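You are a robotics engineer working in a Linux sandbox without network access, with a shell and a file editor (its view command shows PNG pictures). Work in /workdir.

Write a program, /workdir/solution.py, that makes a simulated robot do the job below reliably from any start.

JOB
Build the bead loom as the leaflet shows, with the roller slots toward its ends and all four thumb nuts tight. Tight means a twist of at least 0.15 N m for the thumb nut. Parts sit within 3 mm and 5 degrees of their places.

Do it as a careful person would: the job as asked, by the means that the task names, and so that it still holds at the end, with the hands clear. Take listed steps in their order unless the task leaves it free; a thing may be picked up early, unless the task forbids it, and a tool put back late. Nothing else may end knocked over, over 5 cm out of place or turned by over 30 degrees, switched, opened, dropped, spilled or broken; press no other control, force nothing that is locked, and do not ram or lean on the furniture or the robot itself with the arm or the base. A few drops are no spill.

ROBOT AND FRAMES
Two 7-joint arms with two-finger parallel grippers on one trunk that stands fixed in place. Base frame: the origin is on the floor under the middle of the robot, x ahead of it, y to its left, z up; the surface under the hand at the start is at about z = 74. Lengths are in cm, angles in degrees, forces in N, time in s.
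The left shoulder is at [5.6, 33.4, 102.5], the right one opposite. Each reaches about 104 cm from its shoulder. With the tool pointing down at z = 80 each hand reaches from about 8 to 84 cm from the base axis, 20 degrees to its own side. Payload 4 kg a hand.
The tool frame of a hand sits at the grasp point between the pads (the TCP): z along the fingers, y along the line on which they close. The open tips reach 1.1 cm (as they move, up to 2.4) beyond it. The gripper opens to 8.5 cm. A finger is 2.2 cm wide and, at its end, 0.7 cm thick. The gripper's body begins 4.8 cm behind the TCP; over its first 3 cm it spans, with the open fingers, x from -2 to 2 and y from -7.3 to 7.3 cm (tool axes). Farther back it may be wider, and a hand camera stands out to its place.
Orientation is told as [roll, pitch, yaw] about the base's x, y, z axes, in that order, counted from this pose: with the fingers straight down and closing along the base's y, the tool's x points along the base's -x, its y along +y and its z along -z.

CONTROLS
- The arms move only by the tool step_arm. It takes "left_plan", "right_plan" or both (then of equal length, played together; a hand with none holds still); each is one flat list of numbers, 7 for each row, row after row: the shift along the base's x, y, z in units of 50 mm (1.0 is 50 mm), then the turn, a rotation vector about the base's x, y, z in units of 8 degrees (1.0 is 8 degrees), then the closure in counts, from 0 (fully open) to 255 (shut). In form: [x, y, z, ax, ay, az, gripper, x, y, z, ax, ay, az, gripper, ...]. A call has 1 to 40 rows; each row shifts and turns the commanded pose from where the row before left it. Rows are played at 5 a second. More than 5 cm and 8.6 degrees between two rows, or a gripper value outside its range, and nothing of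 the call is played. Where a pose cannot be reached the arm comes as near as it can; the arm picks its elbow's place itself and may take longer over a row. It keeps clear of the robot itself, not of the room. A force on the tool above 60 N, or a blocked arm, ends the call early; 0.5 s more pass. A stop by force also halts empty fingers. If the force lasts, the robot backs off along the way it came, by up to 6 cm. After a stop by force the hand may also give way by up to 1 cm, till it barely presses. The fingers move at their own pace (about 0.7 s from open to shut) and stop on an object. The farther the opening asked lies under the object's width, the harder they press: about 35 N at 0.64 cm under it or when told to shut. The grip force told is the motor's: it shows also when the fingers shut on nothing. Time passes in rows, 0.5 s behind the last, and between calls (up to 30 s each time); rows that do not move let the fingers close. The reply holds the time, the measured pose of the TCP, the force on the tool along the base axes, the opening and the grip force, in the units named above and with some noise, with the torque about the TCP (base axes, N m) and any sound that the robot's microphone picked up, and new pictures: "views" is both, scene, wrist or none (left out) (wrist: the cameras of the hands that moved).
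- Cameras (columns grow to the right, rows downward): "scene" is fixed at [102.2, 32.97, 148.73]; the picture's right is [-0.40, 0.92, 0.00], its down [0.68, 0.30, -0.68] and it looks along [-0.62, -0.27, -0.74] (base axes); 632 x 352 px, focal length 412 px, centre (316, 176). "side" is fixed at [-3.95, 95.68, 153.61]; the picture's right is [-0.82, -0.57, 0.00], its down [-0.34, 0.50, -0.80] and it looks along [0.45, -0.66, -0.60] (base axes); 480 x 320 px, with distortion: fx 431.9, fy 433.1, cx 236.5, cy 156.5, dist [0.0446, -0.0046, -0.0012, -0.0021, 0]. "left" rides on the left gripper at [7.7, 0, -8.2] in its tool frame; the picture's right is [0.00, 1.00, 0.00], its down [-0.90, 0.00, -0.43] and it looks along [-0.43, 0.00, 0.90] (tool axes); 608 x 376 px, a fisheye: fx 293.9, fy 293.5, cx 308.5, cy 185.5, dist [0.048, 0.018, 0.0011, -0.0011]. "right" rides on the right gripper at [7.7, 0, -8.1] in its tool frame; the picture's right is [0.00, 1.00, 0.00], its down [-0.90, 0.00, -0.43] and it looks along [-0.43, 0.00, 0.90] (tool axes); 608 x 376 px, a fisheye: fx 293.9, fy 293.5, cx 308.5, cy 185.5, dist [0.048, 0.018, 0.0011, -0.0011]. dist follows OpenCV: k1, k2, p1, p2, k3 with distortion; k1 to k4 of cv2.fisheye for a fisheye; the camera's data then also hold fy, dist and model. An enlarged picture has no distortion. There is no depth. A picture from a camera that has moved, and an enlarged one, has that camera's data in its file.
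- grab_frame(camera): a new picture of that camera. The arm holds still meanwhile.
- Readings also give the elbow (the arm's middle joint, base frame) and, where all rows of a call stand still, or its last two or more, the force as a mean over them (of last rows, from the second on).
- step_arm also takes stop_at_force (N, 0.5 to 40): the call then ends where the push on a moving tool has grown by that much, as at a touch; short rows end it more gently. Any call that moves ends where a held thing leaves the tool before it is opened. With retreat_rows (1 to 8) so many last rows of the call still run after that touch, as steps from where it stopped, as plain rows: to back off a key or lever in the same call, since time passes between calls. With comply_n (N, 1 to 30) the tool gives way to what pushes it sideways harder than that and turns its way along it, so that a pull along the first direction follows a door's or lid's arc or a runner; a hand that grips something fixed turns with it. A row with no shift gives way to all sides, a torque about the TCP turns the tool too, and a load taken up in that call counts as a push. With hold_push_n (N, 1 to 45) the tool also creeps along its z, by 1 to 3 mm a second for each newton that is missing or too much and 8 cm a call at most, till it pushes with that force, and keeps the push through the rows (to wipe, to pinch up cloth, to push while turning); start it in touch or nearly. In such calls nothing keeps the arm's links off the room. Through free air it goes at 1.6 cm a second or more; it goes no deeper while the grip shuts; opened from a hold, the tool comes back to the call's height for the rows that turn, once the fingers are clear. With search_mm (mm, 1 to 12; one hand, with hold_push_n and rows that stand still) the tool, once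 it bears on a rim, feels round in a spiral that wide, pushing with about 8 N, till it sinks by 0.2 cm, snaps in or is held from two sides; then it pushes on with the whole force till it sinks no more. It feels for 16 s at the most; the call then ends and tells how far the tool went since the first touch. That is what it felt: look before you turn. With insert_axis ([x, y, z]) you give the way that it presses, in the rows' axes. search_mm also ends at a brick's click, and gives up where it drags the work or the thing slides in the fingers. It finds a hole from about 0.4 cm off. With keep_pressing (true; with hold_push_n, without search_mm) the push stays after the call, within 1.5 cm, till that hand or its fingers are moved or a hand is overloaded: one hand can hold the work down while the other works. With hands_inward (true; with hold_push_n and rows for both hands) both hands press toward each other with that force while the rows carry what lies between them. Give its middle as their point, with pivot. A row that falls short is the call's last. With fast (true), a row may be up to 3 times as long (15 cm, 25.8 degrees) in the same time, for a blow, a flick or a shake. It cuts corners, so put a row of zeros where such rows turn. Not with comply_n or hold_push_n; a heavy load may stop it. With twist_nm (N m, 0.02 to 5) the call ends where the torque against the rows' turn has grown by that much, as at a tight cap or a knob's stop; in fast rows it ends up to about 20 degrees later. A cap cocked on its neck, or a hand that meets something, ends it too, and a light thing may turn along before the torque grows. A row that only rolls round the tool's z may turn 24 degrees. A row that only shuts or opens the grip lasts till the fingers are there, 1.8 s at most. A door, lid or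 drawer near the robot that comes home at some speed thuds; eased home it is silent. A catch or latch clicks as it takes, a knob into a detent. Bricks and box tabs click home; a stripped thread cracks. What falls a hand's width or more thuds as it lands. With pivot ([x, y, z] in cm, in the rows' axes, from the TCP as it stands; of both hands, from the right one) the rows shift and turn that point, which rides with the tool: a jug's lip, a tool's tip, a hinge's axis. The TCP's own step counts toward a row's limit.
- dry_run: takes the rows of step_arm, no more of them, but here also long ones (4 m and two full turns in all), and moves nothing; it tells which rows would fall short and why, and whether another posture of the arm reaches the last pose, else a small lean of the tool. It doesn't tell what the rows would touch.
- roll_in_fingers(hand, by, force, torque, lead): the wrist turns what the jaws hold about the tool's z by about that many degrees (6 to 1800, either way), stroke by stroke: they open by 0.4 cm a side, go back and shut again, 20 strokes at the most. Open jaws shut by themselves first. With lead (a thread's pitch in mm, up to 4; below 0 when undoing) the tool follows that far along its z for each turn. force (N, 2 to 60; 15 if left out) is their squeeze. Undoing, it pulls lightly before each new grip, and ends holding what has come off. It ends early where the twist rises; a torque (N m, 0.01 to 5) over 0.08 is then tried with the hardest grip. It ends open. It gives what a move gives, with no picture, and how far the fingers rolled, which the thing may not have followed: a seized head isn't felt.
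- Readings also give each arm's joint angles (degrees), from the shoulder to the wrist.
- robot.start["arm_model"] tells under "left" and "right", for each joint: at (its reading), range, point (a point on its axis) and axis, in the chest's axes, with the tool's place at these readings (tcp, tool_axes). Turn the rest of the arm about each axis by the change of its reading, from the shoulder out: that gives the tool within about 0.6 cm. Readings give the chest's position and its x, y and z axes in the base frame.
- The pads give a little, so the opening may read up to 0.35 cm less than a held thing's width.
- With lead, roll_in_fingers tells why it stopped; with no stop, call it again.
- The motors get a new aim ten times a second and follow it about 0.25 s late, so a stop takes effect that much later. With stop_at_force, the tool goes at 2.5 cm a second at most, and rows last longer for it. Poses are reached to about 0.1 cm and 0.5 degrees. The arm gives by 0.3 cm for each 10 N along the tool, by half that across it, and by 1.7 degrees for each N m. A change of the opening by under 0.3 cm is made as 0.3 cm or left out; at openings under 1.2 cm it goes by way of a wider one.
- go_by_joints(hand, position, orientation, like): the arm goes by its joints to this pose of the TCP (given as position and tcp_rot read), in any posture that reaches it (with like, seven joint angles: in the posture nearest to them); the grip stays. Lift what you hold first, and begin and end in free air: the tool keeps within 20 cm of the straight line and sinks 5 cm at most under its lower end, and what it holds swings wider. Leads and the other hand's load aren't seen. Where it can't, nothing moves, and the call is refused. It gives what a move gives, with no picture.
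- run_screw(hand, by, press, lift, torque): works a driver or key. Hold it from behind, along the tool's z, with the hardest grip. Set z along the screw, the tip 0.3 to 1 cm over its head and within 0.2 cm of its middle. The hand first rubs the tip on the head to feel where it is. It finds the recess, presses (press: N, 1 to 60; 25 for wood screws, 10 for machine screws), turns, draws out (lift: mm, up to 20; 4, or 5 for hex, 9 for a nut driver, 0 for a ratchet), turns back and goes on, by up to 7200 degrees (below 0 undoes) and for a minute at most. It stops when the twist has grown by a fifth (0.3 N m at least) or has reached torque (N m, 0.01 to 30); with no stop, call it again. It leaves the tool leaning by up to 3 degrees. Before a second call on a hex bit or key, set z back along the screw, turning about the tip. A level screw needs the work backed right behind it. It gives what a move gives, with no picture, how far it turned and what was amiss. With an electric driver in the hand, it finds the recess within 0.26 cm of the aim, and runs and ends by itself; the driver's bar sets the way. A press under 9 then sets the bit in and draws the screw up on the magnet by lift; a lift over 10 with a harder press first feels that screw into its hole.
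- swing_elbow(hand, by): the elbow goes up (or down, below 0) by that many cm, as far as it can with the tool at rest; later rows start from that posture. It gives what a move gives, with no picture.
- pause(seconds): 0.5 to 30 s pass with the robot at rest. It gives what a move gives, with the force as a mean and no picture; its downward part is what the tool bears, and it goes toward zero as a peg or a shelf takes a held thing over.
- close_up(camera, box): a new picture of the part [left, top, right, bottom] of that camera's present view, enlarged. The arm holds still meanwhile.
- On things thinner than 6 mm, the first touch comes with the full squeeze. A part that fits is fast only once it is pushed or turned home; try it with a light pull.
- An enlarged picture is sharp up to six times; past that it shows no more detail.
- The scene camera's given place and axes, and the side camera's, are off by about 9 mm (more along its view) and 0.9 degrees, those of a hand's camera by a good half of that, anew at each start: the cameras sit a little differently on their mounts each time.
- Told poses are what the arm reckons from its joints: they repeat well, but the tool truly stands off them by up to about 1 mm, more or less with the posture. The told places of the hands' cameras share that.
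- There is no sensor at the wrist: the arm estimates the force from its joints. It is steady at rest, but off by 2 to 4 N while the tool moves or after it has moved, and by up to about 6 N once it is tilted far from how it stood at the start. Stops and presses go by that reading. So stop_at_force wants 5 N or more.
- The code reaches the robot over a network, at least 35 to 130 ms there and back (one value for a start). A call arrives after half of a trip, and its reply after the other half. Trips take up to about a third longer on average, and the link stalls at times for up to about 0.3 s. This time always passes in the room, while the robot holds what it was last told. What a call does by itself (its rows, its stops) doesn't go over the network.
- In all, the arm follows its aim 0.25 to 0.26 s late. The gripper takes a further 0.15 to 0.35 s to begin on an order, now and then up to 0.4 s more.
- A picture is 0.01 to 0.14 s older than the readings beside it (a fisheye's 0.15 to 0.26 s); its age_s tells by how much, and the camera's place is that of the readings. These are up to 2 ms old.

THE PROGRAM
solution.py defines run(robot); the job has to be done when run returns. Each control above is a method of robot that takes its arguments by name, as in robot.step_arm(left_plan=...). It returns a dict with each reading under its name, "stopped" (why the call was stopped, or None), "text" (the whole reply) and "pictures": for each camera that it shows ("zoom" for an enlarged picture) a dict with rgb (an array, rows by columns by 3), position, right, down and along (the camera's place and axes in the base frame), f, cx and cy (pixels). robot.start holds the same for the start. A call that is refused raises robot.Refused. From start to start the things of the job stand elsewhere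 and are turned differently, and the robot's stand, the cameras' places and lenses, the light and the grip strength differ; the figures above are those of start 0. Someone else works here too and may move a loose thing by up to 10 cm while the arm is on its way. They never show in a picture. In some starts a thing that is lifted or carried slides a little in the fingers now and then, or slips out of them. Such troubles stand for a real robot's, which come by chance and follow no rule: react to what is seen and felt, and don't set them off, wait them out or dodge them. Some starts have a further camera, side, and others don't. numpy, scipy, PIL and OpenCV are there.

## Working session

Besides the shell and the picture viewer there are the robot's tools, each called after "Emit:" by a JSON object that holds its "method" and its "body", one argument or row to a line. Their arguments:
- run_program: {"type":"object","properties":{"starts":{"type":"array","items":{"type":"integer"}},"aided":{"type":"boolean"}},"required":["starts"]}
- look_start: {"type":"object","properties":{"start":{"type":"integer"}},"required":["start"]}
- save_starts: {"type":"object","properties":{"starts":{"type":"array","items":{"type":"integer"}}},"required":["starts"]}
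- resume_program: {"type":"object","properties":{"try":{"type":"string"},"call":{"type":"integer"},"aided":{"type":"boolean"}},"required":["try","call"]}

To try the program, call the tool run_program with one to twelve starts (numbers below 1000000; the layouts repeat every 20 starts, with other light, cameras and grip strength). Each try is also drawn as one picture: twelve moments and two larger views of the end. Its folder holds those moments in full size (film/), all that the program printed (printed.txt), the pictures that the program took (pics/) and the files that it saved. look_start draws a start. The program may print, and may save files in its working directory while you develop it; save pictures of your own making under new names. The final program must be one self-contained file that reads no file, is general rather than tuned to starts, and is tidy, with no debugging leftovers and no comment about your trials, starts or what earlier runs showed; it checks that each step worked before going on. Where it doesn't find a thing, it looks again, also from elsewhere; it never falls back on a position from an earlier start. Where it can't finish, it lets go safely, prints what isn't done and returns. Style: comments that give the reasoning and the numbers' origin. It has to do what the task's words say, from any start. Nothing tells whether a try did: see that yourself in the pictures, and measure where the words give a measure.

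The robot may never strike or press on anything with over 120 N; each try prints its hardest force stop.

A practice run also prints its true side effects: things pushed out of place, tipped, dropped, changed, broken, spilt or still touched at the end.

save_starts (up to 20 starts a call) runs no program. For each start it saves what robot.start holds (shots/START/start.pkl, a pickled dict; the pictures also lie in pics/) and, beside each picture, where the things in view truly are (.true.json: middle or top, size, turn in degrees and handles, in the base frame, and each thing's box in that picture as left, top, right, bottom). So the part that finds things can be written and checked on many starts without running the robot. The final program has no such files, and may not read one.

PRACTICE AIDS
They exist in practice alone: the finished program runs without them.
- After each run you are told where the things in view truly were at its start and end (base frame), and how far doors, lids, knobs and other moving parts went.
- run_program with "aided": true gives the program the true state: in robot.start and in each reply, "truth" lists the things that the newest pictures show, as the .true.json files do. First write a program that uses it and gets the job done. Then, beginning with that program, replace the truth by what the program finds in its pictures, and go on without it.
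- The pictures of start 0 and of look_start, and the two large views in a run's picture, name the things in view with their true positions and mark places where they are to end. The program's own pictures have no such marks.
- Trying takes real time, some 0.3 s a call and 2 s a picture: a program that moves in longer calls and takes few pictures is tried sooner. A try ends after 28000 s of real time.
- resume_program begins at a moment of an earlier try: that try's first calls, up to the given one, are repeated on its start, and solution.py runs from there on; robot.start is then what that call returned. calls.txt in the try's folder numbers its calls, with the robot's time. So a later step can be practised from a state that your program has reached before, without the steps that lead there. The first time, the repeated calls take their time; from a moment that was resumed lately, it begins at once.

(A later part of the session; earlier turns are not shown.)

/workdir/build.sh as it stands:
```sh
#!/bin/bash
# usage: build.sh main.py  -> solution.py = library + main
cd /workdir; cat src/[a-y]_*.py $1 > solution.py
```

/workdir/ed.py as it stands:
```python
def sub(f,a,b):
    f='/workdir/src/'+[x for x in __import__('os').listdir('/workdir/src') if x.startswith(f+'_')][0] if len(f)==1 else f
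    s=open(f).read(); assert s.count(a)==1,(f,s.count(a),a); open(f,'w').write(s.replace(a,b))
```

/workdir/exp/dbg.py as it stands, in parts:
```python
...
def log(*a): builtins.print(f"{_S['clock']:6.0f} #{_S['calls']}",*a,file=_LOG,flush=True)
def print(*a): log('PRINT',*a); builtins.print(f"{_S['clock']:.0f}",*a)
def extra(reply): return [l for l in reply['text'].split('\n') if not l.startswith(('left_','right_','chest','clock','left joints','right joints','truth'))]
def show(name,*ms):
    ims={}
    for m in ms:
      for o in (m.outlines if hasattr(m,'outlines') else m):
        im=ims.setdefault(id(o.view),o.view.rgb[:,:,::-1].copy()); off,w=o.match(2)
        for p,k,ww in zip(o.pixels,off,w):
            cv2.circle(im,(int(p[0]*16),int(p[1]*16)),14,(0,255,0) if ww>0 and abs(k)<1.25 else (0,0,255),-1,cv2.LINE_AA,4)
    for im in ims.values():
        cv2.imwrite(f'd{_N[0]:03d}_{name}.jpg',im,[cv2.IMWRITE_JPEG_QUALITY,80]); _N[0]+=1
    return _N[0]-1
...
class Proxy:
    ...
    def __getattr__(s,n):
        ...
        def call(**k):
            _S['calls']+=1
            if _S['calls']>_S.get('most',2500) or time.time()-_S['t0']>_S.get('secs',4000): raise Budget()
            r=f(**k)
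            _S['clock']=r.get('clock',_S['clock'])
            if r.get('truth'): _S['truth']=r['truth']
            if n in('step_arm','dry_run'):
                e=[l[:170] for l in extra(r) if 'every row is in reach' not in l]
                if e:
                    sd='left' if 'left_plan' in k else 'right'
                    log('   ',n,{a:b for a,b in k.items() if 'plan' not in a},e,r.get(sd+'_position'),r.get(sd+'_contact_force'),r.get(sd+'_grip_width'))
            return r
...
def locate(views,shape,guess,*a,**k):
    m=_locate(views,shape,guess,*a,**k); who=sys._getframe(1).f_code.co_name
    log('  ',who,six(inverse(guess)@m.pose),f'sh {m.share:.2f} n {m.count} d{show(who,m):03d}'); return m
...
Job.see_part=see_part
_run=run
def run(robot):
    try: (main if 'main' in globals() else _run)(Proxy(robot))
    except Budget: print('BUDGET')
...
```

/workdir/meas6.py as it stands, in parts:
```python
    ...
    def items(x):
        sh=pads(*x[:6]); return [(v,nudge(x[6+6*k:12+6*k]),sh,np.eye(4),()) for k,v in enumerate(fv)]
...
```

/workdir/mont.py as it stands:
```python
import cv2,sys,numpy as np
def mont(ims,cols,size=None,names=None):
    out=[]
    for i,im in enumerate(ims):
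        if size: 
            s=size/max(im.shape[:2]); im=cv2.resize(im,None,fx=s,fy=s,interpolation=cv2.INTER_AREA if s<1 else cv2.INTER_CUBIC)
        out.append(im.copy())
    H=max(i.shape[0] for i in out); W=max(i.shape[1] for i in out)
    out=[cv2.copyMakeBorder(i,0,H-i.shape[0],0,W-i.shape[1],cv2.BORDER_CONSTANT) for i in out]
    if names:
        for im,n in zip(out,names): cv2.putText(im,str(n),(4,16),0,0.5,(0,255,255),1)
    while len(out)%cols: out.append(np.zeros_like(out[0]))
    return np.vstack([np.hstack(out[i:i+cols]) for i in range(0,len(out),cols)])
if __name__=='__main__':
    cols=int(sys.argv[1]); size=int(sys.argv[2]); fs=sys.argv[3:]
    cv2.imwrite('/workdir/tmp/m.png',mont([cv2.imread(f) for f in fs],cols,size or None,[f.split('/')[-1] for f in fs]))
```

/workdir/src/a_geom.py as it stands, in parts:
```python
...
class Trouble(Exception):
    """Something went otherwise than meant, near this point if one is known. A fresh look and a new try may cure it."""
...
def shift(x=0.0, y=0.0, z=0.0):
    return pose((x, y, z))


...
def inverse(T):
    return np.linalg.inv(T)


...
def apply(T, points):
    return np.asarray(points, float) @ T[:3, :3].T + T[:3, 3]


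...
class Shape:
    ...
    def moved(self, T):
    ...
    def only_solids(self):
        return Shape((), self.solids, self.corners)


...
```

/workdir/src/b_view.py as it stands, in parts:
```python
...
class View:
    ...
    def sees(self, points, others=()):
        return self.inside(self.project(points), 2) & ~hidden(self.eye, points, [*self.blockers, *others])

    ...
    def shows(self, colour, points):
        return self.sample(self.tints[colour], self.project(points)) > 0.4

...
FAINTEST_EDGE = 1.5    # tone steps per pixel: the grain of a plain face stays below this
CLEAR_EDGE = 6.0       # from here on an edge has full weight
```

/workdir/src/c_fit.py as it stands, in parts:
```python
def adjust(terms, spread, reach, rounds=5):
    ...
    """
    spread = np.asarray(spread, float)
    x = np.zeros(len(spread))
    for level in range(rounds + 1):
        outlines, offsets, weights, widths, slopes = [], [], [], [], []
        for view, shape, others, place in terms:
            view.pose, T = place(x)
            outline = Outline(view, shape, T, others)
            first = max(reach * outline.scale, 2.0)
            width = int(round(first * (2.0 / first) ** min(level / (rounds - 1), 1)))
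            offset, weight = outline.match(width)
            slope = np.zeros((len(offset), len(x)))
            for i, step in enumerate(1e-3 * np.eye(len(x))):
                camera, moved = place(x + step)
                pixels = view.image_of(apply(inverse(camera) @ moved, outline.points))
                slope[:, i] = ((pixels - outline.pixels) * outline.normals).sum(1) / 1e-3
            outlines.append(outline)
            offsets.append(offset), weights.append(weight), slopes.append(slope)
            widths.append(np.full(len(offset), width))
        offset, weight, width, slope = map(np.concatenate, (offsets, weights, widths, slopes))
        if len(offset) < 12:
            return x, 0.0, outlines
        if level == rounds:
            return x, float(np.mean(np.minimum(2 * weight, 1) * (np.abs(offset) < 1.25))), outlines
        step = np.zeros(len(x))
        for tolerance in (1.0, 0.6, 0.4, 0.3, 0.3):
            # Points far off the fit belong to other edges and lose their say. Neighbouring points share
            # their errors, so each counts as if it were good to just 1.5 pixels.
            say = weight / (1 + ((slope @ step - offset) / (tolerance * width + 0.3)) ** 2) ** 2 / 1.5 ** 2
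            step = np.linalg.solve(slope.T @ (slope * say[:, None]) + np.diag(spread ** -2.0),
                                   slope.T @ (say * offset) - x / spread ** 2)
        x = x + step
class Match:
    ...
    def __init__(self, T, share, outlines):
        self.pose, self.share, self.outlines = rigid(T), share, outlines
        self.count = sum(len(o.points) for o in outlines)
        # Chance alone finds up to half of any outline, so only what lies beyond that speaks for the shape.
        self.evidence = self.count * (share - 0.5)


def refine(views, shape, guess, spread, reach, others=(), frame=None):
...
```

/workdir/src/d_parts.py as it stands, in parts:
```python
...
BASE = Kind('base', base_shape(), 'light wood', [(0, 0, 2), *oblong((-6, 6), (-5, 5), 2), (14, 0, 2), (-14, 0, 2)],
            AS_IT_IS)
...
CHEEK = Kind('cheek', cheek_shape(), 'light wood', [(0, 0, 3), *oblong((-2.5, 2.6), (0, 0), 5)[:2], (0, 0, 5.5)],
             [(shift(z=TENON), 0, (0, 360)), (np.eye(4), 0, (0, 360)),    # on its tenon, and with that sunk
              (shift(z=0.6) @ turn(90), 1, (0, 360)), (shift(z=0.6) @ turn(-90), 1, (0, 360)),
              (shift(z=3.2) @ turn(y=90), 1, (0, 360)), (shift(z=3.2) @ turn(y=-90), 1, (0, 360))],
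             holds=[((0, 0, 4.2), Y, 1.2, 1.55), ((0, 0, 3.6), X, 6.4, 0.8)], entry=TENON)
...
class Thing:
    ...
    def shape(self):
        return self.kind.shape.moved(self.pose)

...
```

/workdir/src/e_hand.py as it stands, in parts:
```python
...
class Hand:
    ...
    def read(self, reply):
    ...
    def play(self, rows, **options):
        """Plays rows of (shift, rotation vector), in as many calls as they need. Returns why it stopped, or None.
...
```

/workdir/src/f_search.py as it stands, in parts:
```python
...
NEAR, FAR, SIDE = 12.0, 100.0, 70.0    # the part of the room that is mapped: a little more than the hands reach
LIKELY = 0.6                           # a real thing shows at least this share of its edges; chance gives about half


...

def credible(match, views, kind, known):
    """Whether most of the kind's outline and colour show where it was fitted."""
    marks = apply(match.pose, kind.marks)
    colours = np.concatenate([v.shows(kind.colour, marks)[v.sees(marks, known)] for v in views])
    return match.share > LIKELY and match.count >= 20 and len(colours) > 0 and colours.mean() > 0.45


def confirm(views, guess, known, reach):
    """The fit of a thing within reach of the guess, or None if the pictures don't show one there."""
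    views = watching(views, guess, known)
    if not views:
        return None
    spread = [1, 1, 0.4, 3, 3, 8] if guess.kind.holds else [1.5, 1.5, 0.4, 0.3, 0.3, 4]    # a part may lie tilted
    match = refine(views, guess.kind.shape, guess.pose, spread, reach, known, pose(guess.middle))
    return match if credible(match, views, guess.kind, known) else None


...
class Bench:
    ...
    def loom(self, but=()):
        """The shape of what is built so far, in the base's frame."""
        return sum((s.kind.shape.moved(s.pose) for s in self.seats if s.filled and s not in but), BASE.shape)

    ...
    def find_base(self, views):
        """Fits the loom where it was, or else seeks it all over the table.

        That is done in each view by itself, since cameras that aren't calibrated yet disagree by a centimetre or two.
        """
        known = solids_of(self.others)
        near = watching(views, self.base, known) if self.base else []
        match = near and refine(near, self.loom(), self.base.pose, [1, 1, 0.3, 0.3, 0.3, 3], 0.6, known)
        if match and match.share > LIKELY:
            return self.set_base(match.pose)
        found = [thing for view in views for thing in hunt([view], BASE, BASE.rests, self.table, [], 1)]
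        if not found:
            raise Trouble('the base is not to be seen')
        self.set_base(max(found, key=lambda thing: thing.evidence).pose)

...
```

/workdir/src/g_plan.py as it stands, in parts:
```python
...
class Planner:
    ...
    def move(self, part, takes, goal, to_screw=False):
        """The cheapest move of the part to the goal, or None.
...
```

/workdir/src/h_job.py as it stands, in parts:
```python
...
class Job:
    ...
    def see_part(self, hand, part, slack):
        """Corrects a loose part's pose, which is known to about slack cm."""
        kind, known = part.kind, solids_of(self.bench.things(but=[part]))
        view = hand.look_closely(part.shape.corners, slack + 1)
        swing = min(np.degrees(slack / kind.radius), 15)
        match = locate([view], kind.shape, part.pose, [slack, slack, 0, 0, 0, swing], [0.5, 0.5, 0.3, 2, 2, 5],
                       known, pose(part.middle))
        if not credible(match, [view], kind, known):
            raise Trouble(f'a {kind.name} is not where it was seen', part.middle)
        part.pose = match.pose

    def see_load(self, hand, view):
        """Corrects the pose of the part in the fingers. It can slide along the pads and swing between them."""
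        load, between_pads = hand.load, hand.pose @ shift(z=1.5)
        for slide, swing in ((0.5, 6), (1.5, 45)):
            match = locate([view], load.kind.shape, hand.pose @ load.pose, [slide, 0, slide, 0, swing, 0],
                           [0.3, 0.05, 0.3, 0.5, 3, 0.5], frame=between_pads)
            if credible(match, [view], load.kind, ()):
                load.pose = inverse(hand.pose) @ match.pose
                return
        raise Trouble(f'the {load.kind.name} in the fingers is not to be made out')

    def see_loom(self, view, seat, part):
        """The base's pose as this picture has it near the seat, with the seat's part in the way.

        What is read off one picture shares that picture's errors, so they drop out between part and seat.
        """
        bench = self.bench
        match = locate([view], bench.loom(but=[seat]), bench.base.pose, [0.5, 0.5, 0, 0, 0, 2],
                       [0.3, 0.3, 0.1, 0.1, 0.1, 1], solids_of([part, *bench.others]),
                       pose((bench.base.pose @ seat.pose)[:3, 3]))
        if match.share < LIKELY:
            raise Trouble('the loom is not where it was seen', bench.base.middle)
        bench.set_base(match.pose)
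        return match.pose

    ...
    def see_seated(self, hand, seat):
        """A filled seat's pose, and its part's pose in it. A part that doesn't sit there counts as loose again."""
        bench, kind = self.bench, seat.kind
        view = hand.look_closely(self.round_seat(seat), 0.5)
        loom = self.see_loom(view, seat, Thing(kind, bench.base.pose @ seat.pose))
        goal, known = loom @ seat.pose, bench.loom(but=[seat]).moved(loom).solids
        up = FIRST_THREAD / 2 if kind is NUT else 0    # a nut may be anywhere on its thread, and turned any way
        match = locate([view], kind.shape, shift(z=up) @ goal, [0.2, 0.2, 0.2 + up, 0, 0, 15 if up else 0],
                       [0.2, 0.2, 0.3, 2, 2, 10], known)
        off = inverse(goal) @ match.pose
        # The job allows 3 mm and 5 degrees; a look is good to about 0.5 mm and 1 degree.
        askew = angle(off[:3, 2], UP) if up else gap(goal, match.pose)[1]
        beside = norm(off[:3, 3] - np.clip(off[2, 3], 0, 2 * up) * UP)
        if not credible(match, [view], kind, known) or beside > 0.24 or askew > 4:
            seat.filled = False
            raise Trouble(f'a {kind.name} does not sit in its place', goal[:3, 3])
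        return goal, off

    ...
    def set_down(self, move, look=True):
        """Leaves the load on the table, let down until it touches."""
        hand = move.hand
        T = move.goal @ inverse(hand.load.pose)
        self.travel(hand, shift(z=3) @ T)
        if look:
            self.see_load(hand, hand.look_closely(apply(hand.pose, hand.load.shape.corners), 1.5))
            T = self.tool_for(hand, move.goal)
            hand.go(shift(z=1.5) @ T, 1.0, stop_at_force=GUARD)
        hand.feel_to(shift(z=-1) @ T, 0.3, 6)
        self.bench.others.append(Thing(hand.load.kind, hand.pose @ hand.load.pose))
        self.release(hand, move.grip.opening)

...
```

```bash
cd /workdir; tail -n +33 runs/017_start0/log.txt | cut -c1-200 | head -150
```

```text
   123 #50    see_part [-0.2   0.02  0.15  0.16  0.88 -0.15] sh 0.93 n 287 d008
   123 #50       part [55.18 30.05 78.82] tilt 0.6
   128 #53    see_part [ 0.07 -0.01 -0.04  0.03 -0.09 -0.01] sh 0.92 n 267 d009
   128 #53       part [55.16 29.99 78.78] tilt 0.5
   132 #56 insert left cheek [55.16 29.99 78.78]>[55.13 18.66 76.09] cost 0.0 lean 0/0 wind 277/117 open 2.4 cheek@[10.8  4. ]
   143 #60    see_load [ 0.03  0.02 -0.05  0.13 -0.34  0.24] sh 0.89 n 221 d010
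   143 #60    see_load [ 0.02  0.02 -0.05  0.13 -0.34  0.23] sh 0.88 n 221 d011
   143 #60 PRINT Trouble: the cheek in the fingers is not to be made out.
   143 #60 put_aside left
   143 #61 set_down left cheek [55.07 18.72 83.3 ]>[47.    3.   75.24] cost 0.0 lean 0/0 wind 117/46 open 2.4
   156 #65     step_arm {'stop_at_force': 6} ["stopped in row 13 (left hand): the force on the tool changed by as much as was asked; the commanded pose now lies on the row's line, as far along as the 
   164 #71 take right cheek [46.97  2.98 78.34]>[63.22 -2.91 76.09] cost 0.0 lean 0/0 wind 52/128 open 2.4 
   169 #74    see_part [ 0.02  0.   -0.01 -0.16  0.25 -0.04] sh 0.94 n 294 d012
   169 #74       part [47.01  2.99 78.33] tilt 0.2
   174 #77    see_part [ 0.06  0.01  0.01  0.17 -0.02  0.  ] sh 0.92 n 282 d013
   174 #77       part [47.06  3.   78.34] tilt 0.2
   178 #80 insert right cheek [47.06  3.   78.34]>[63.22 -2.91 76.09] cost 0.0 lean 0/0 wind 52/128 open 2.4 cheek@[-10.8  -4. ]
   186 #84    see_load [ 0.06 -0.01  0.01 -0.24  0.46  0.16] sh 0.90 n 216 d014
   186 #84    see_loom [-0.09 -0.08  0.02 -0.02 -0.06 -0.08] sh 1.00 n 211 d015
   189 #87    see_load [ 0.    0.01 -0.    0.06 -0.    0.05] sh 0.91 n 210 d016
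   189 #87    see_loom [-0.    0.02  0.   -0.03 -0.05  0.08] sh 1.00 n 213 d017
   197 #91 finish cheek@[-10.8  -4. ] right
   197 #91 see_seated right cheek@[-10.8  -4. ]
   197 #92    see_loom [ 0.02  0.01 -0.04 -0.04 -0.06 -0.01] sh 1.00 n 292 d018
   197 #92    see_seated [-0.05  0.03  0.05  0.01  0.28 -0.23] sh 0.91 n 292 d019
   197 #92   seated [-0.05  0.03  0.05  0.01  0.28 -0.23]
   202 #96 take left cheek [60.7  29.13 78.63]>[63.18 18.62 76.09] cost 0.0 lean 1/0 wind 276/115 open 2.4 
   210 #99    see_part [-0.23 -0.    0.22 -0.38  1.3  -0.38] sh 0.89 n 290 d020
   210 #99       part [60.73 29.3  78.85] tilt 0.4
   215 #102    see_part [ 0.02 -0.02 -0.09 -0.02  0.04 -0.12] sh 0.90 n 269 d021
   215 #102       part [60.71 29.28 78.76] tilt 0.5
   219 #105 insert left cheek [60.71 29.28 78.76]>[63.18 18.62 76.09] cost 0.0 lean 0/0 wind 277/115 open 2.4 cheek@[10.8 -4. ]
   230 #109    see_load [ 0.17 -0.03 -0.8  -0.1   0.78 -0.18] sh 0.68 n 213 d022
   230 #109    see_loom [-0.06  0.04 -0.09 -0.02  0.03 -0.07] sh 1.00 n 221 d023
   233 #112    see_load [ 0.07 -0.01 -0.45 -0.2  -1.28 -0.01] sh 0.91 n 221 d024
   233 #112    see_loom [-0.   -0.02 -0.04 -0.03  0.05  0.04] sh 1.00 n 235 d025
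   235 #115    see_load [-0.    0.    0.    0.03  0.    0.02] sh 0.91 n 230 d026
   235 #115    see_loom [ 0.    0.02 -0.04 -0.02  0.04 -0.04] sh 1.00 n 238 d027
   243 #119 finish cheek@[10.8 -4. ] left
   243 #119 see_seated left cheek@[10.8 -4. ]
   243 #120    see_loom [-0.02 -0.   -0.09 -0.01  0.05 -0.  ] sh 1.00 n 319 d028
   243 #120    see_seated [-0.05 -0.01  0.03  0.14  0.07  0.56] sh 0.94 n 293 d029
   243 #120   seated [-0.05 -0.01  0.03  0.14  0.07  0.56]
   243 #122 take left cheek [49.57 30.71 78.7 ]>[55.16 18.51 76.09] cost 0.0 lean 2/0 wind 271/117 open 2.4 
   251 #125    see_part [-0.25  0.06  0.15  0.61  2.28  0.84] sh 0.91 n 294 d030
   251 #125       part [49.62 30.84 78.85] tilt 0.4
   255 #128    see_part [ 0.06  0.02 -0.06  0.05  0.07  0.  ] sh 0.91 n 266 d031
   255 #128       part [49.62 30.77 78.78] tilt 0.5
   260 #131 insert left cheek [49.62 30.77 78.78]>[55.16 18.51 76.09] cost 0.0 lean 1/0 wind 277/117 open 2.4 cheek@[10.8  4. ]
   270 #135    see_load [ 0.06 -0.   -0.56  0.04 -1.25  0.  ] sh 0.87 n 221 d032
   270 #135    see_load [ 0.06 -0.   -0.56  0.04 -1.25  0.01] sh 0.87 n 221 d033
   270 #135 PRINT Trouble: the cheek in the fingers is not to be made out.
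   270 #135 put_aside left
   270 #136 set_down left cheek [55.11 18.39 83.29]>[47.    3.   75.24] cost 0.0 lean 0/0 wind 117/46 open 2.4
   283 #140     step_arm {'stop_at_force': 6} ["stopped in row 11 (left hand): the force on the tool changed by as much as was asked; the commanded pose now lies on the row's line, as far along as the
   286 #144 take left cheek [47.02  2.92 78.88]>[55.23 -3.09 76.09] cost 0.0 lean 0/0 wind 47/316 open 2.4 
   289 #147    see_part [ 0.08  0.01 -0.54 -0.15  0.29  0.03] sh 0.92 n 285 d034
   289 #147       part [47.12  2.95 78.34] tilt 0.2
   294 #150    see_part [ 0.01 -0.04 -0.08  0.16  0.03  0.01] sh 0.95 n 279 d035
   294 #150       part [47.14  2.9  78.26] tilt 0.2
   298 #153 insert left cheek [47.14  2.9  78.26]>[55.23 -3.09 76.09] cost 0.0 lean 0/0 wind 46/316 open 2.4 cheek@[-10.8   4. ]
   311 #157    see_load [ 0.01  0.03  0.05  0.24 -0.05  0.23] sh 0.91 n 223 d036
   311 #157    see_loom [ 0.02  0.   -0.04 -0.04 -0.04  0.07] sh 0.90 n 458 d037
   314 #160    see_load [ 0.    0.    0.   -0.04 -0.02  0.12] sh 0.92 n 218 d038
   314 #160    see_loom [ 0.02  0.   -0.02 -0.01 -0.06 -0.05] sh 0.90 n 451 d039
   322 #164 finish cheek@[-10.8   4. ] left
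   322 #164 see_seated left cheek@[-10.8   4. ]
   322 #165    see_loom [ 0.02 -0.01 -0.07 -0.02 -0.03  0.02] sh 0.91 n 550 d040
   322 #165    see_seated [ 0.02  0.03  0.02  0.03  0.23 -0.18] sh 0.94 n 287 d041
   322 #165   seated [ 0.02  0.03  0.02  0.03  0.23 -0.18]
   322 #167 take left cheek [44.07 31.48 78.99]>[55.16 18.57 76.09] cost 0.1 lean 0/0 wind 274/117 open 2.4 
   328 #170    see_part [-0.16 -0.03 -0.17 -0.42  0.93  0.28] sh 0.93 n 289 d042
   328 #170       part [44.07 31.59 78.82] tilt 0.7
   333 #173    see_part [ 0.05 -0.02 -0.06  0.06 -0.12 -0.04] sh 0.90 n 270 d043
   333 #173       part [44.05 31.55 78.75] tilt 0.6
   337 #176 insert left cheek [44.05 31.55 78.75]>[55.16 18.57 76.09] cost 0.1 lean 1/0 wind 276/117 open 2.4 cheek@[10.8  4. ]
   347 #180    see_load [ 0.04  0.02 -0.01  0.2  -0.38  0.23] sh 0.88 n 225 d044
   347 #180    see_load [ 0.04  0.02 -0.01  0.2  -0.38  0.22] sh 0.87 n 225 d045
   347 #180 PRINT Trouble: the cheek in the fingers is not to be made out.
   347 #180 put_aside left
   347 #181 set_down left cheek [55.23 18.53 83.31]>[47.    3.   75.24] cost 0.0 lean 0/0 wind 117/46 open 2.4
   360 #185     step_arm {'stop_at_force': 6} ["stopped in row 12 (left hand): the force on the tool changed by as much as was asked; the commanded pose now lies on the row's line, as far along as the
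   364 #189 take left cheek [47.04  2.98 78.31]>[55.16 18.57 76.09] cost 0.0 lean 0/0 wind 46/117 open 2.4 
   367 #193    see_part [ 0.04  0.    0.01 -0.22  0.19  0.01] sh 0.88 n 291 d046
   367 #193       part [47.09  3.   78.31] tilt 0.1
   372 #196    see_part [ 0.02  0.02 -0.02  0.18  0.1   0.02] sh 0.93 n 279 d047
   372 #196       part [47.12  3.   78.29] tilt 0.2
   376 #199 insert left cheek [47.12  3.   78.29]>[55.16 18.57 76.09] cost 0.0 lean 0/0 wind 46/117 open 2.4 cheek@[10.8  4. ]
   385 #203    see_load [ 0.04  0.   -0.57  0.07 -0.63 -0.03] sh 0.89 n 217 d048
   385 #203    see_load [ 0.04  0.   -0.57  0.07 -0.63 -0.03] sh 0.89 n 217 d049
   385 #203 PRINT Trouble: the cheek in the fingers is not to be made out.
   385 #203 put_aside left
   385 #204 set_down left cheek [55.2  18.64 83.29]>[47.    3.   75.24] cost 0.0 lean 0/0 wind 117/46 open 2.4
   396 #208     step_arm {'stop_at_force': 6} ["stopped in row 8 (left hand): the force on the tool changed by as much as was asked; the commanded pose now lies on the row's line, as far along as the 
   400 #212 take left cheek [46.97  3.06 79.57]>[55.16 18.57 76.09] cost 0.0 lean 0/0 wind 46/117 open 2.4 
   402 #215    see_part [ 0.06  0.   -1.23 -0.07  0.16  0.05] sh 0.91 n 269 d050
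   402 #215       part [47.03  3.06 78.34] tilt 0.2
   407 #218    see_part [ 0.03  0.02 -0.06  0.31  0.02  0.11] sh 0.93 n 277 d051
   407 #218       part [47.07  3.06 78.27] tilt 0.2
   412 #221 insert left cheek [47.07  3.06 78.27]>[55.16 18.57 76.09] cost 0.0 lean 0/0 wind 46/117 open 2.4 cheek@[10.8  4. ]
   420 #225    see_load [0.   0.01 0.01 0.19 0.05 0.12] sh 0.90 n 226 d052
   420 #225    see_load [0.   0.01 0.01 0.19 0.05 0.11] sh 0.90 n 226 d053
   420 #225 PRINT Trouble: the cheek in the fingers is not to be made out.
   420 #225 put_aside left
   420 #226 set_down left cheek [55.1  18.49 83.25]>[47.    3.   75.24] cost 0.0 lean 0/0 wind 117/46 open 2.4
   433 #230     step_arm {'stop_at_force': 6} ["stopped in row 14 (left hand): the force on the tool changed by as much as was asked; the commanded pose now lies on the row's line, as far along as the
   436 #234 take left cheek [47.01  2.88 78.27]>[55.16 18.57 76.09] cost 0.0 lean 0/0 wind 46/117 open 2.4 
   440 #238    see_part [-0.02  0.02  0.05  0.02  0.07  0.08] sh 0.90 n 291 d054
   440 #238       part [46.99  2.89 78.32] tilt 0.2
   445 #241    see_part [ 0.05 -0.   -0.03  0.19  0.01  0.06] sh 0.93 n 279 d055
   445 #241       part [47.04  2.88 78.29] tilt 0.2
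   449 #244 insert left cheek [47.04  2.88 78.29]>[55.16 18.57 76.09] cost 0.0 lean 0/0 wind 47/117 open 2.4 cheek@[10.8  4. ]
   457 #248    see_load [ 0.03 -0.   -0.64  0.03 -0.97 -0.08] sh 0.82 n 218 d056
   457 #248    see_load [ 0.03 -0.   -0.64  0.03 -0.96 -0.08] sh 0.82 n 218 d057
   457 #248 PRINT Trouble: the cheek in the fingers is not to be made out.
   457 #248 put_aside left
   457 #249 set_down left cheek [55.06 18.62 83.22]>[47.    3.   75.24] cost 0.0 lean 0/0 wind 117/46 open 2.4
   470 #253     step_arm {'stop_at_force': 6} ["stopped in row 10 (left hand): the force on the tool changed by as much as was asked; the commanded pose now lies on the row's line, as far along as the
   473 #257 take left cheek [46.89  2.99 78.94]>[55.16 18.57 76.09] cost 0.0 lean 0/0 wind 46/117 open 2.4 
   475 #260    see_part [-0.04 -0.   -0.63 -0.02  0.25  0.07] sh 0.92 n 279 d058
   475 #260       part [46.87  2.99 78.31] tilt 0.2
   480 #263    see_part [ 0.04  0.03 -0.03  0.28  0.05  0.08] sh 0.94 n 277 d059
   480 #263       part [46.92  3.   78.28] tilt 0.3
   485 #266 insert left cheek [46.92  3.   78.28]>[55.16 18.57 76.09] cost 0.0 lean 0/0 wind 46/117 open 2.4 cheek@[10.8  4. ]
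   493 #270    see_load [ 0.   -0.01  0.02 -0.21  0.12  0.16] sh 0.91 n 226 d060
   493 #270    see_load [ 0.   -0.01  0.02 -0.21  0.11  0.16] sh 0.91 n 226 d061
   493 #270 PRINT Trouble: the cheek in the fingers is not to be made out.
   493 #270 put_aside left
   493 #271 set_down left cheek [55.23 18.63 83.31]>[47.    3.   75.24] cost 0.0 lean 0/0 wind 117/46 open 2.4
   506 #275     step_arm {'stop_at_force': 6} ["stopped in row 14 (left hand): the force on the tool changed by as much as was asked; the commanded pose now lies on the row's line, as far along as the
   509 #279 take left cheek [47.04  2.99 78.26]>[55.16 18.57 76.09] cost 0.0 lean 0/0 wind 47/117 open 2.4 
   513 #283    see_part [ 0.02 -0.    0.08 -0.22  0.12  0.11] sh 0.89 n 294 d062
   513 #283       part [47.06  3.   78.34] tilt 0.2
   518 #286    see_part [-0.03 -0.   -0.04  0.22  0.09 -0.  ] sh 0.94 n 279 d063
   518 #286       part [47.04  2.99 78.3 ] tilt 0.2
   522 #289 insert left cheek [47.04  2.99 78.3 ]>[55.16 18.57 76.09] cost 0.0 lean 0/0 wind 46/117 open 2.4 cheek@[10.8  4. ]
   530 #293    see_load [-0.01  0.02 -0.04  0.29 -0.18  0.2 ] sh 0.90 n 221 d064
   530 #293    see_load [-0.01  0.02 -0.04  0.29 -0.19  0.2 ] sh 0.90 n 221 d065
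   530 #293 PRINT Trouble: the cheek in the fingers is not to be made out.
   530 #293 put_aside left
   530 #294 set_down left cheek [55.19 18.59 83.23]>[47.    3.   75.24] cost 0.0 lean 0/0 wind 117/46 open 2.4
   543 #298     step_arm {'stop_at_force': 6} ["stopped in row 14 (left hand): the force on the tool changed by as much as was asked; the commanded pose now lies on the row's line, as far along as the
   547 #302 take left cheek [47.07  3.03 78.32]>[55.16 18.57 76.09] cost 0.0 lean 0/0 wind 47/117 open 2.4 
   550 #306    see_part [-0.05  0.02  0.   -0.22  0.4   0.02] sh 0.90 n 294 d066
   550 #306       part [47.04  3.06 78.32] tilt 0.2
   555 #309    see_part [ 0.07 -0.02 -0.02  0.15 -0.05  0.04] sh 0.94 n 277 d067
   555 #309       part [47.1   3.03 78.3 ] tilt 0.2
   560 #312 insert left cheek [47.1   3.03 78.3 ]>[55.16 18.57 76.09] cost 0.0 lean 0/0 wind 46/117 open 2.4 cheek@[10.8  4. ]
   568 #316    see_load [ 0.02  0.01  0.02  0.15 -0.11  0.15] sh 0.90 n 223 d068
   568 #316    see_load [ 0.02  0.01  0.02  0.15 -0.11  0.15] sh 0.90 n 223 d069
```

```bash
cd /workdir && grep -n -m1 -B32 -A8 "PRINT" runs/017_start5/log.txt | cut -c1-200; grep -E "seated \[|see_l" runs/017_start5/log.txt | head -60 | awk '{print $3, $(NF-3), $(NF-1)}' | tr '\n' ';'
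```

```text
153-   464 #241    see_part [-0.05  0.15 -0.02  0.13  0.3  -2.75] sh 0.97 n 364 d072
154-   464 #241       part [40.99 20.87 75.48] tilt 0.2
155-   469 #244    see_part [ 0.02 -0.01 -0.01 -0.02 -0.12 -0.1 ] sh 0.97 n 396 d073
156-   469 #244       part [41.01 20.86 75.47] tilt 0.1
157-   473 #247 insert right thumb nut [41.01 20.86 75.47]>[51.75 -7.67 83.16] cost 0.1 lean 0/0 wind 131/63 open 3.8 thumb nut@[-9.2  4. ]
158-   478 #250    see_load [-0.02  0.01  0.06 -0.24  0.32 -0.07] sh 0.92 n 223 d074
159-   478 #250    see_loom [ 0.    0.01 -0.02  0.11  0.18 -0.12] sh 0.73 n 847 d075
160-   483 #253    see_load [-0.01  0.01  0.01 -0.04  0.22 -0.01] sh 0.91 n 233 d076
161-   483 #253    see_loom [-0.01  0.02 -0.03  0.02  0.21  0.1 ] sh 0.78 n 816 d077
162-   487 #255     step_arm {'stop_at_force': 6} ["stopped in row 4 (right hand): the force on the tool changed by as much as was asked; the commanded pose now lies on the row's line, as far along as
163-   487 #255 start_nut right 
164-   496 #257 finish thumb nut@[-9.2  4. ] right
165-   496 #257 tighten right thumb nut@[-9.2  4. ]
166-   501 #259 see_seated right thumb nut@[-9.2  4. ]
167-   501 #260    see_loom [ 0.01  0.01 -0.05 -0.23  0.08  0.08] sh 0.65 n 869 d078
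168-   501 #260    see_seated [-0.    0.03  0.23 -0.31  0.18  7.79] sh 0.94 n 328 d079
169-   501 #260   seated [-0.    0.03  0.53 -0.31  0.18  7.79]
170-   517 #267 see_seated right thumb nut@[-9.2  4. ]
171-   517 #268    see_loom [ 0.08  0.12  0.04 -0.34 -0.07  0.11] sh 0.67 n 874 d080
172-   517 #268    see_seated [-0.    0.    0.17 -0.34  0.11  8.1 ] sh 0.93 n 328 d081
173-   517 #268   seated [-0.    0.01  0.47 -0.34  0.11  8.1 ]
174-   534 #275 see_seated right thumb nut@[-9.2  4. ]
175-   534 #276    see_loom [-0.19 -0.18 -0.04 -0.29 -0.09  0.  ] sh 0.62 n 856 d082
176-   534 #276    see_seated [-0.02 -0.01  0.11 -0.28 -0.21  7.92] sh 0.94 n 321 d083
177-   534 #276   seated [-0.02 -0.    0.41 -0.28 -0.21  7.92]
178-   545 #280     step_arm {'twist_nm': 0.2} ['stopped in row 12 (right hand): the torque grew by the amount asked; the commanded pose is now the measured one'] [51.73, -7.72, 86.68] [-1.4, 1.8, 0.9
179-   551 #283 see_seated right thumb nut@[-9.2  4. ]
180-   551 #284    see_loom [ 0.07  0.04  0.   -0.07 -0.12 -0.15] sh 0.64 n 851 d084
181-   551 #284    see_seated [-0.01  0.    0.06 -0.06 -0.13 -5.58] sh 0.95 n 322 d085
182-   551 #284   seated [-0.01  0.    0.36 -0.06 -0.13 -5.58]
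183-   570 #291 see_seated right thumb nut@[-9.2  4. ]
184-   570 #292    see_loom [ 0.02  0.01 -0.06 -0.04 -0.09  0.09] sh 0.59 n 854 d086
185:   570 #292 PRINT Trouble: the loom is not where it was seen.
186-   570 #292 look_round [59.02 -0.83 76.01]
187-   579 #297 take_stock  
188-   579 #297   base [59.03 -0.77 74.01  0.    0.   66.65] table [ 34. -60.] [94. 57.] 74.01
189-   579 #297      leaflet [ 76.5  -13.54  80.12] yaw -0 tilt 1
190-   579 #297      cheek rack [58.12 24.73 74.88] yaw 3 tilt 0
191-   579 #297      roller rest [ 62.03 -26.56  74.38] yaw 90 tilt 0
192-   579 #297      thumb nut [39.47 11.79 75.49] yaw 18 tilt 1
193-   579 #297      thumb nut [43.8  -9.67 75.31] yaw -1 tilt 1
see_load 0.92 232;see_loom 1.00 220;see_load 0.91 229;see_loom 1.00 228;see_loom 1.00 287;see_seated 0.94 289;seated 0.03 0.06;see_load 0.90 234;see_loom 1.00 218;see_load 0.93 226;see_loom 1.00 224;see_loom 0.99 282;see_seated 0.88 285;seated 0.03 0.02;see_load 0.95 227;see_loom 0.91 464;see_load 0.95 232;see_loom 0.92 458;see_loom 0.90 556;see_seated 0.94 277;seated 0.05 -0.08;see_load 0.91 209;see_loom 0.90 504;see_load 0.90 208;see_loom 0.96 493;see_loom 0.92 596;see_seated 0.96 291;seated 0.04 0.13;see_load 0.83 459;see_loom 0.89 379;see_load 0.84 461;see_loom 0.96 390;see_loom 0.91 760;see_seated 0.89 412;seated 0.03 0.05;see_load 0.86 379;see_loom 0.88 452;see_load 0.87 398;see_loom 0.91 457;see_loom 0.89 752;see_seated 0.89 360;seated -0.15 0.3;see_load 0.98 213;see_loom 0.73 544;see_load 0.98 212;see_loom 0.73 571;see_loom 0.68 796;see_seated 0.98 273;seated -0.01 0.42;see_load 0.88 221;see_loom 0.74 560;see_load 0.92 224;see_loom 0.73 573;see_loom 0.73 854;see_seated 0.91 272;seated -0.14 -0.16;see_load 0.92 223;see_loom 0.73 847;see_load 0.91 233;see_loom 0.78 816;
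```

```bash
cd /workdir && python3 mont.py 2 760 runs/017_start5/d077*.jpg runs/017_start5/d086*.jpg runs/017_start5/d070*.jpg runs/017_start0/d010*.jpg; ls runs/017_start5/pics | tail -3
```

```text
576_right.png
580_zoom.json
580_zoom.png
```

View /workdir/tmp/m.png

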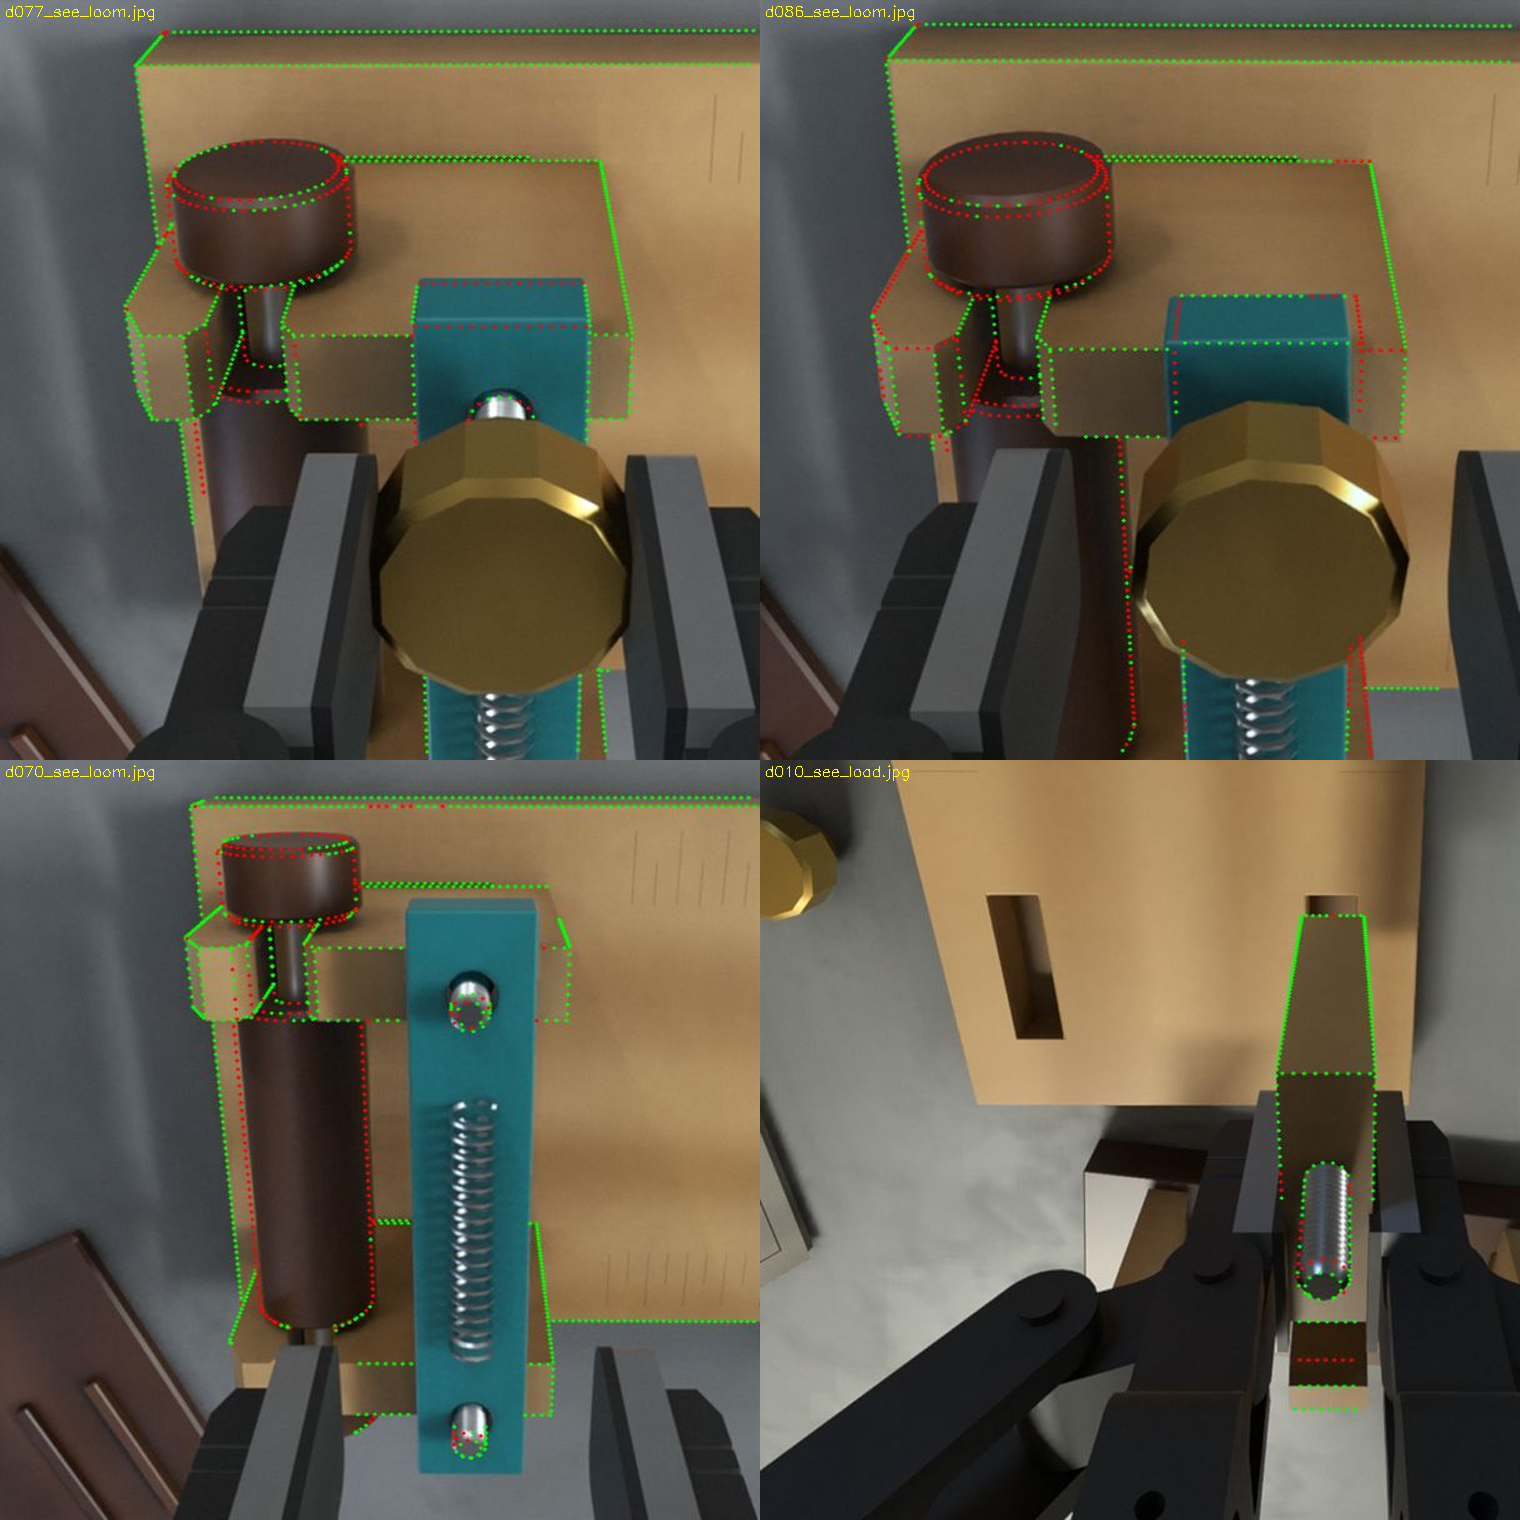

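```bash
cd /workdir && python3 - <<'EOF'
from ed import sub
sub('c','''            first = max(reach * outline.scale, 2.0)
            width = int(round(first * (2.0 / first) ** min(level / (rounds - 1), 1)))''','''            last = max(0.05 * outline.scale, 2.0)    # neither the shapes nor the pictures are truer than this
            first = max(reach * outline.scale, last)
            width = int(round(first * (last / first) ** min(level / (rounds - 1), 1)))''')
sub('c',"(np.abs(offset) < 1.25)","(np.abs(offset) < 0.65 * width)")
sub('f','''        """The shape of what is built so far, in the base's frame."""
        return sum((s.kind.shape.moved(s.pose) for s in self.seats if s.filled and s not in but), BASE.shape)''','''        """What is built so far, in the base's frame. Only the cheeks add edges: the other parts have too much play."""
        return sum(((s.kind.shape if s.kind is CHEEK else s.kind.shape.only_solids()).moved(s.pose)
                    for s in self.seats if s.filled and s not in but), BASE.shape)''')
sub('f','''def credible(match, views, kind, known):
    """Whether most of the kind's outline and colour show where it was fitted."""
    marks = apply(match.pose, kind.marks)
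    colours = np.concatenate([v.shows(kind.colour, marks)[v.sees(marks, known)] for v in views])
    return match.share > LIKELY and match.count >= 20 and len(colours) > 0 and colours.mean() > 0.45


''','')
sub('f','''    """The fit of a thing within reach of the guess, or None if the pictures don't show one there."""''','''    """The fit of a thing within reach of the guess, or None unless most of its outline and colour show there."""''')
sub('f','''    return match if credible(match, views, guess.kind, known) else None''','''    marks = apply(match.pose, guess.kind.marks)
    colours = np.concatenate([v.shows(guess.kind.colour, marks)[v.sees(marks, known)] for v in views])
    return match if match.likely and len(colours) and colours.mean() > 0.45 else None''')
sub('f',"LIKELY = 0.6                           # a real thing shows at least this share of its edges; chance gives about half\n","")
sub('f',"if match and match.share > LIKELY:","if match and match.likely:")
sub('c','''        self.evidence = self.count * (share - 0.5)
''','''        self.evidence = self.count * (share - 0.5)
        self.likely = share > LIKELY and self.count >= 20
''')
sub('c',"CLEAR_EDGE = 6.0       # from here on an edge has full weight\n","CLEAR_EDGE = 6.0       # from here on an edge has full weight\nLIKELY = 0.6           # a real thing shows at least this share of its edges\n")
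sub('h',"        if not credible(match, [view], kind, known):\n","        if not match.likely:\n")
sub('h',"if not credible(match, [view], kind, known) or beside","if not match.likely or beside")
sub('h',"        if match.share < LIKELY:\n","        if not match.likely:\n")
sub('h','''        load, between_pads = hand.load, hand.pose @ shift(z=1.5)
        for slide, swing in ((0.5, 6), (1.5, 45)):
            match = locate([view], load.kind.shape, hand.pose @ load.pose, [slide, 0, slide, 0, swing, 0],
                           [0.3, 0.05, 0.3, 0.5, 3, 0.5], frame=between_pads)
            if credible(match, [view], load.kind, ()):
                load.pose = inverse(hand.pose) @ match.pose
                return
        raise Trouble(f'the {load.kind.name} in the fingers is not to be made out')
''','''        load, between_pads, fits = hand.load, hand.pose @ shift(z=1.5), []
        for slide, swing in ((0.5, 6), (2.0, 10), (1.5, 45)):
            fits.append(locate([view], load.kind.shape, hand.pose @ load.pose, [slide, 0, slide, 0, swing, 0],
                               [0.3, 0.05, 0.3, 0.5, 3, 0.5], frame=between_pads))
            if fits[-1].share > 0.85:
                break
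        match = max(fits, key=lambda fit: fit.evidence)
        if not match.likely:
            raise Trouble(f'the {load.kind.name} in the fingers is not to be made out')
        load.pose = inverse(hand.pose) @ match.pose
''')
sub('h',"self.bench.others.append(Thing(hand.load.kind, hand.pose @ hand.load.pose))","self.bench.others.append(Thing(hand.load.kind, move.goal))")
sub('exp/dbg.py',"_run=run\n","_run=run\nMOST_TROUBLES=8\n")
sub('exp/dbg.py',"off,w=o.match(2)","W=int(round(max(.05*o.scale,2))); off,w=o.match(W)")
sub('exp/dbg.py',"abs(k)<1.25","abs(k)<.65*W")
sub('exp/dbg.py',"""e=[l[:170] for l in extra(r) if 'every row is in reach' not in l]""","""e=[l.replace('the force on the tool changed by as much as was asked','FORCE').replace('the torque grew by the amount asked','TWIST').split('; the commanded')[0][:200] for l in extra(r) if 'every row is in reach' not in l]""")
EOF
cat > summ.py <<'EOF'
import sys,re,glob,numpy as np
for run in sys.argv[1:]:
  for d in sorted(glob.glob(f'/workdir/runs/{run}*')):
    try: L=open(d+'/log.txt').read().split('\n')
    except: continue
    sh={}
    for l in L:
        m=re.search(r'(see_\w+|calibrate) \[.*sh ([\d.]+)',l)
        if m: sh.setdefault(m[1],[]).append(float(m[2]))
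    print(d.split('/')[-1],L[-2].strip(),{k:(min(v),round(float(np.median(v)),2),len(v)) for k,v in sh.items()})
    for l in L:
        if 'PRINT' in l or 'Error' in l or ('step_arm' in l and 'FORCE' not in l and 'TWIST' not in l) or 'dry_run' in l or ("'stop_at_force': 10" in l): print('    ',l.strip()[:260])
EOF
./build.sh "exp/dbg.py" && python3 -c "import solution"; rm -f log.txt
```

```text
Traceback (most recent call last):
  File "<stdin>", line 29, in <module>
  File "/workdir/ed.py", line 3, in sub
    s=open(f).read(); assert s.count(a)==1,(f,s.count(a),a); open(f,'w').write(s.replace(a,b))
                             ^^^^^^^^^^^^^
AssertionError: ('/workdir/src/c_fit.py', 0, 'CLEAR_EDGE = 6.0       # from here on an edge has full weight\n')
```

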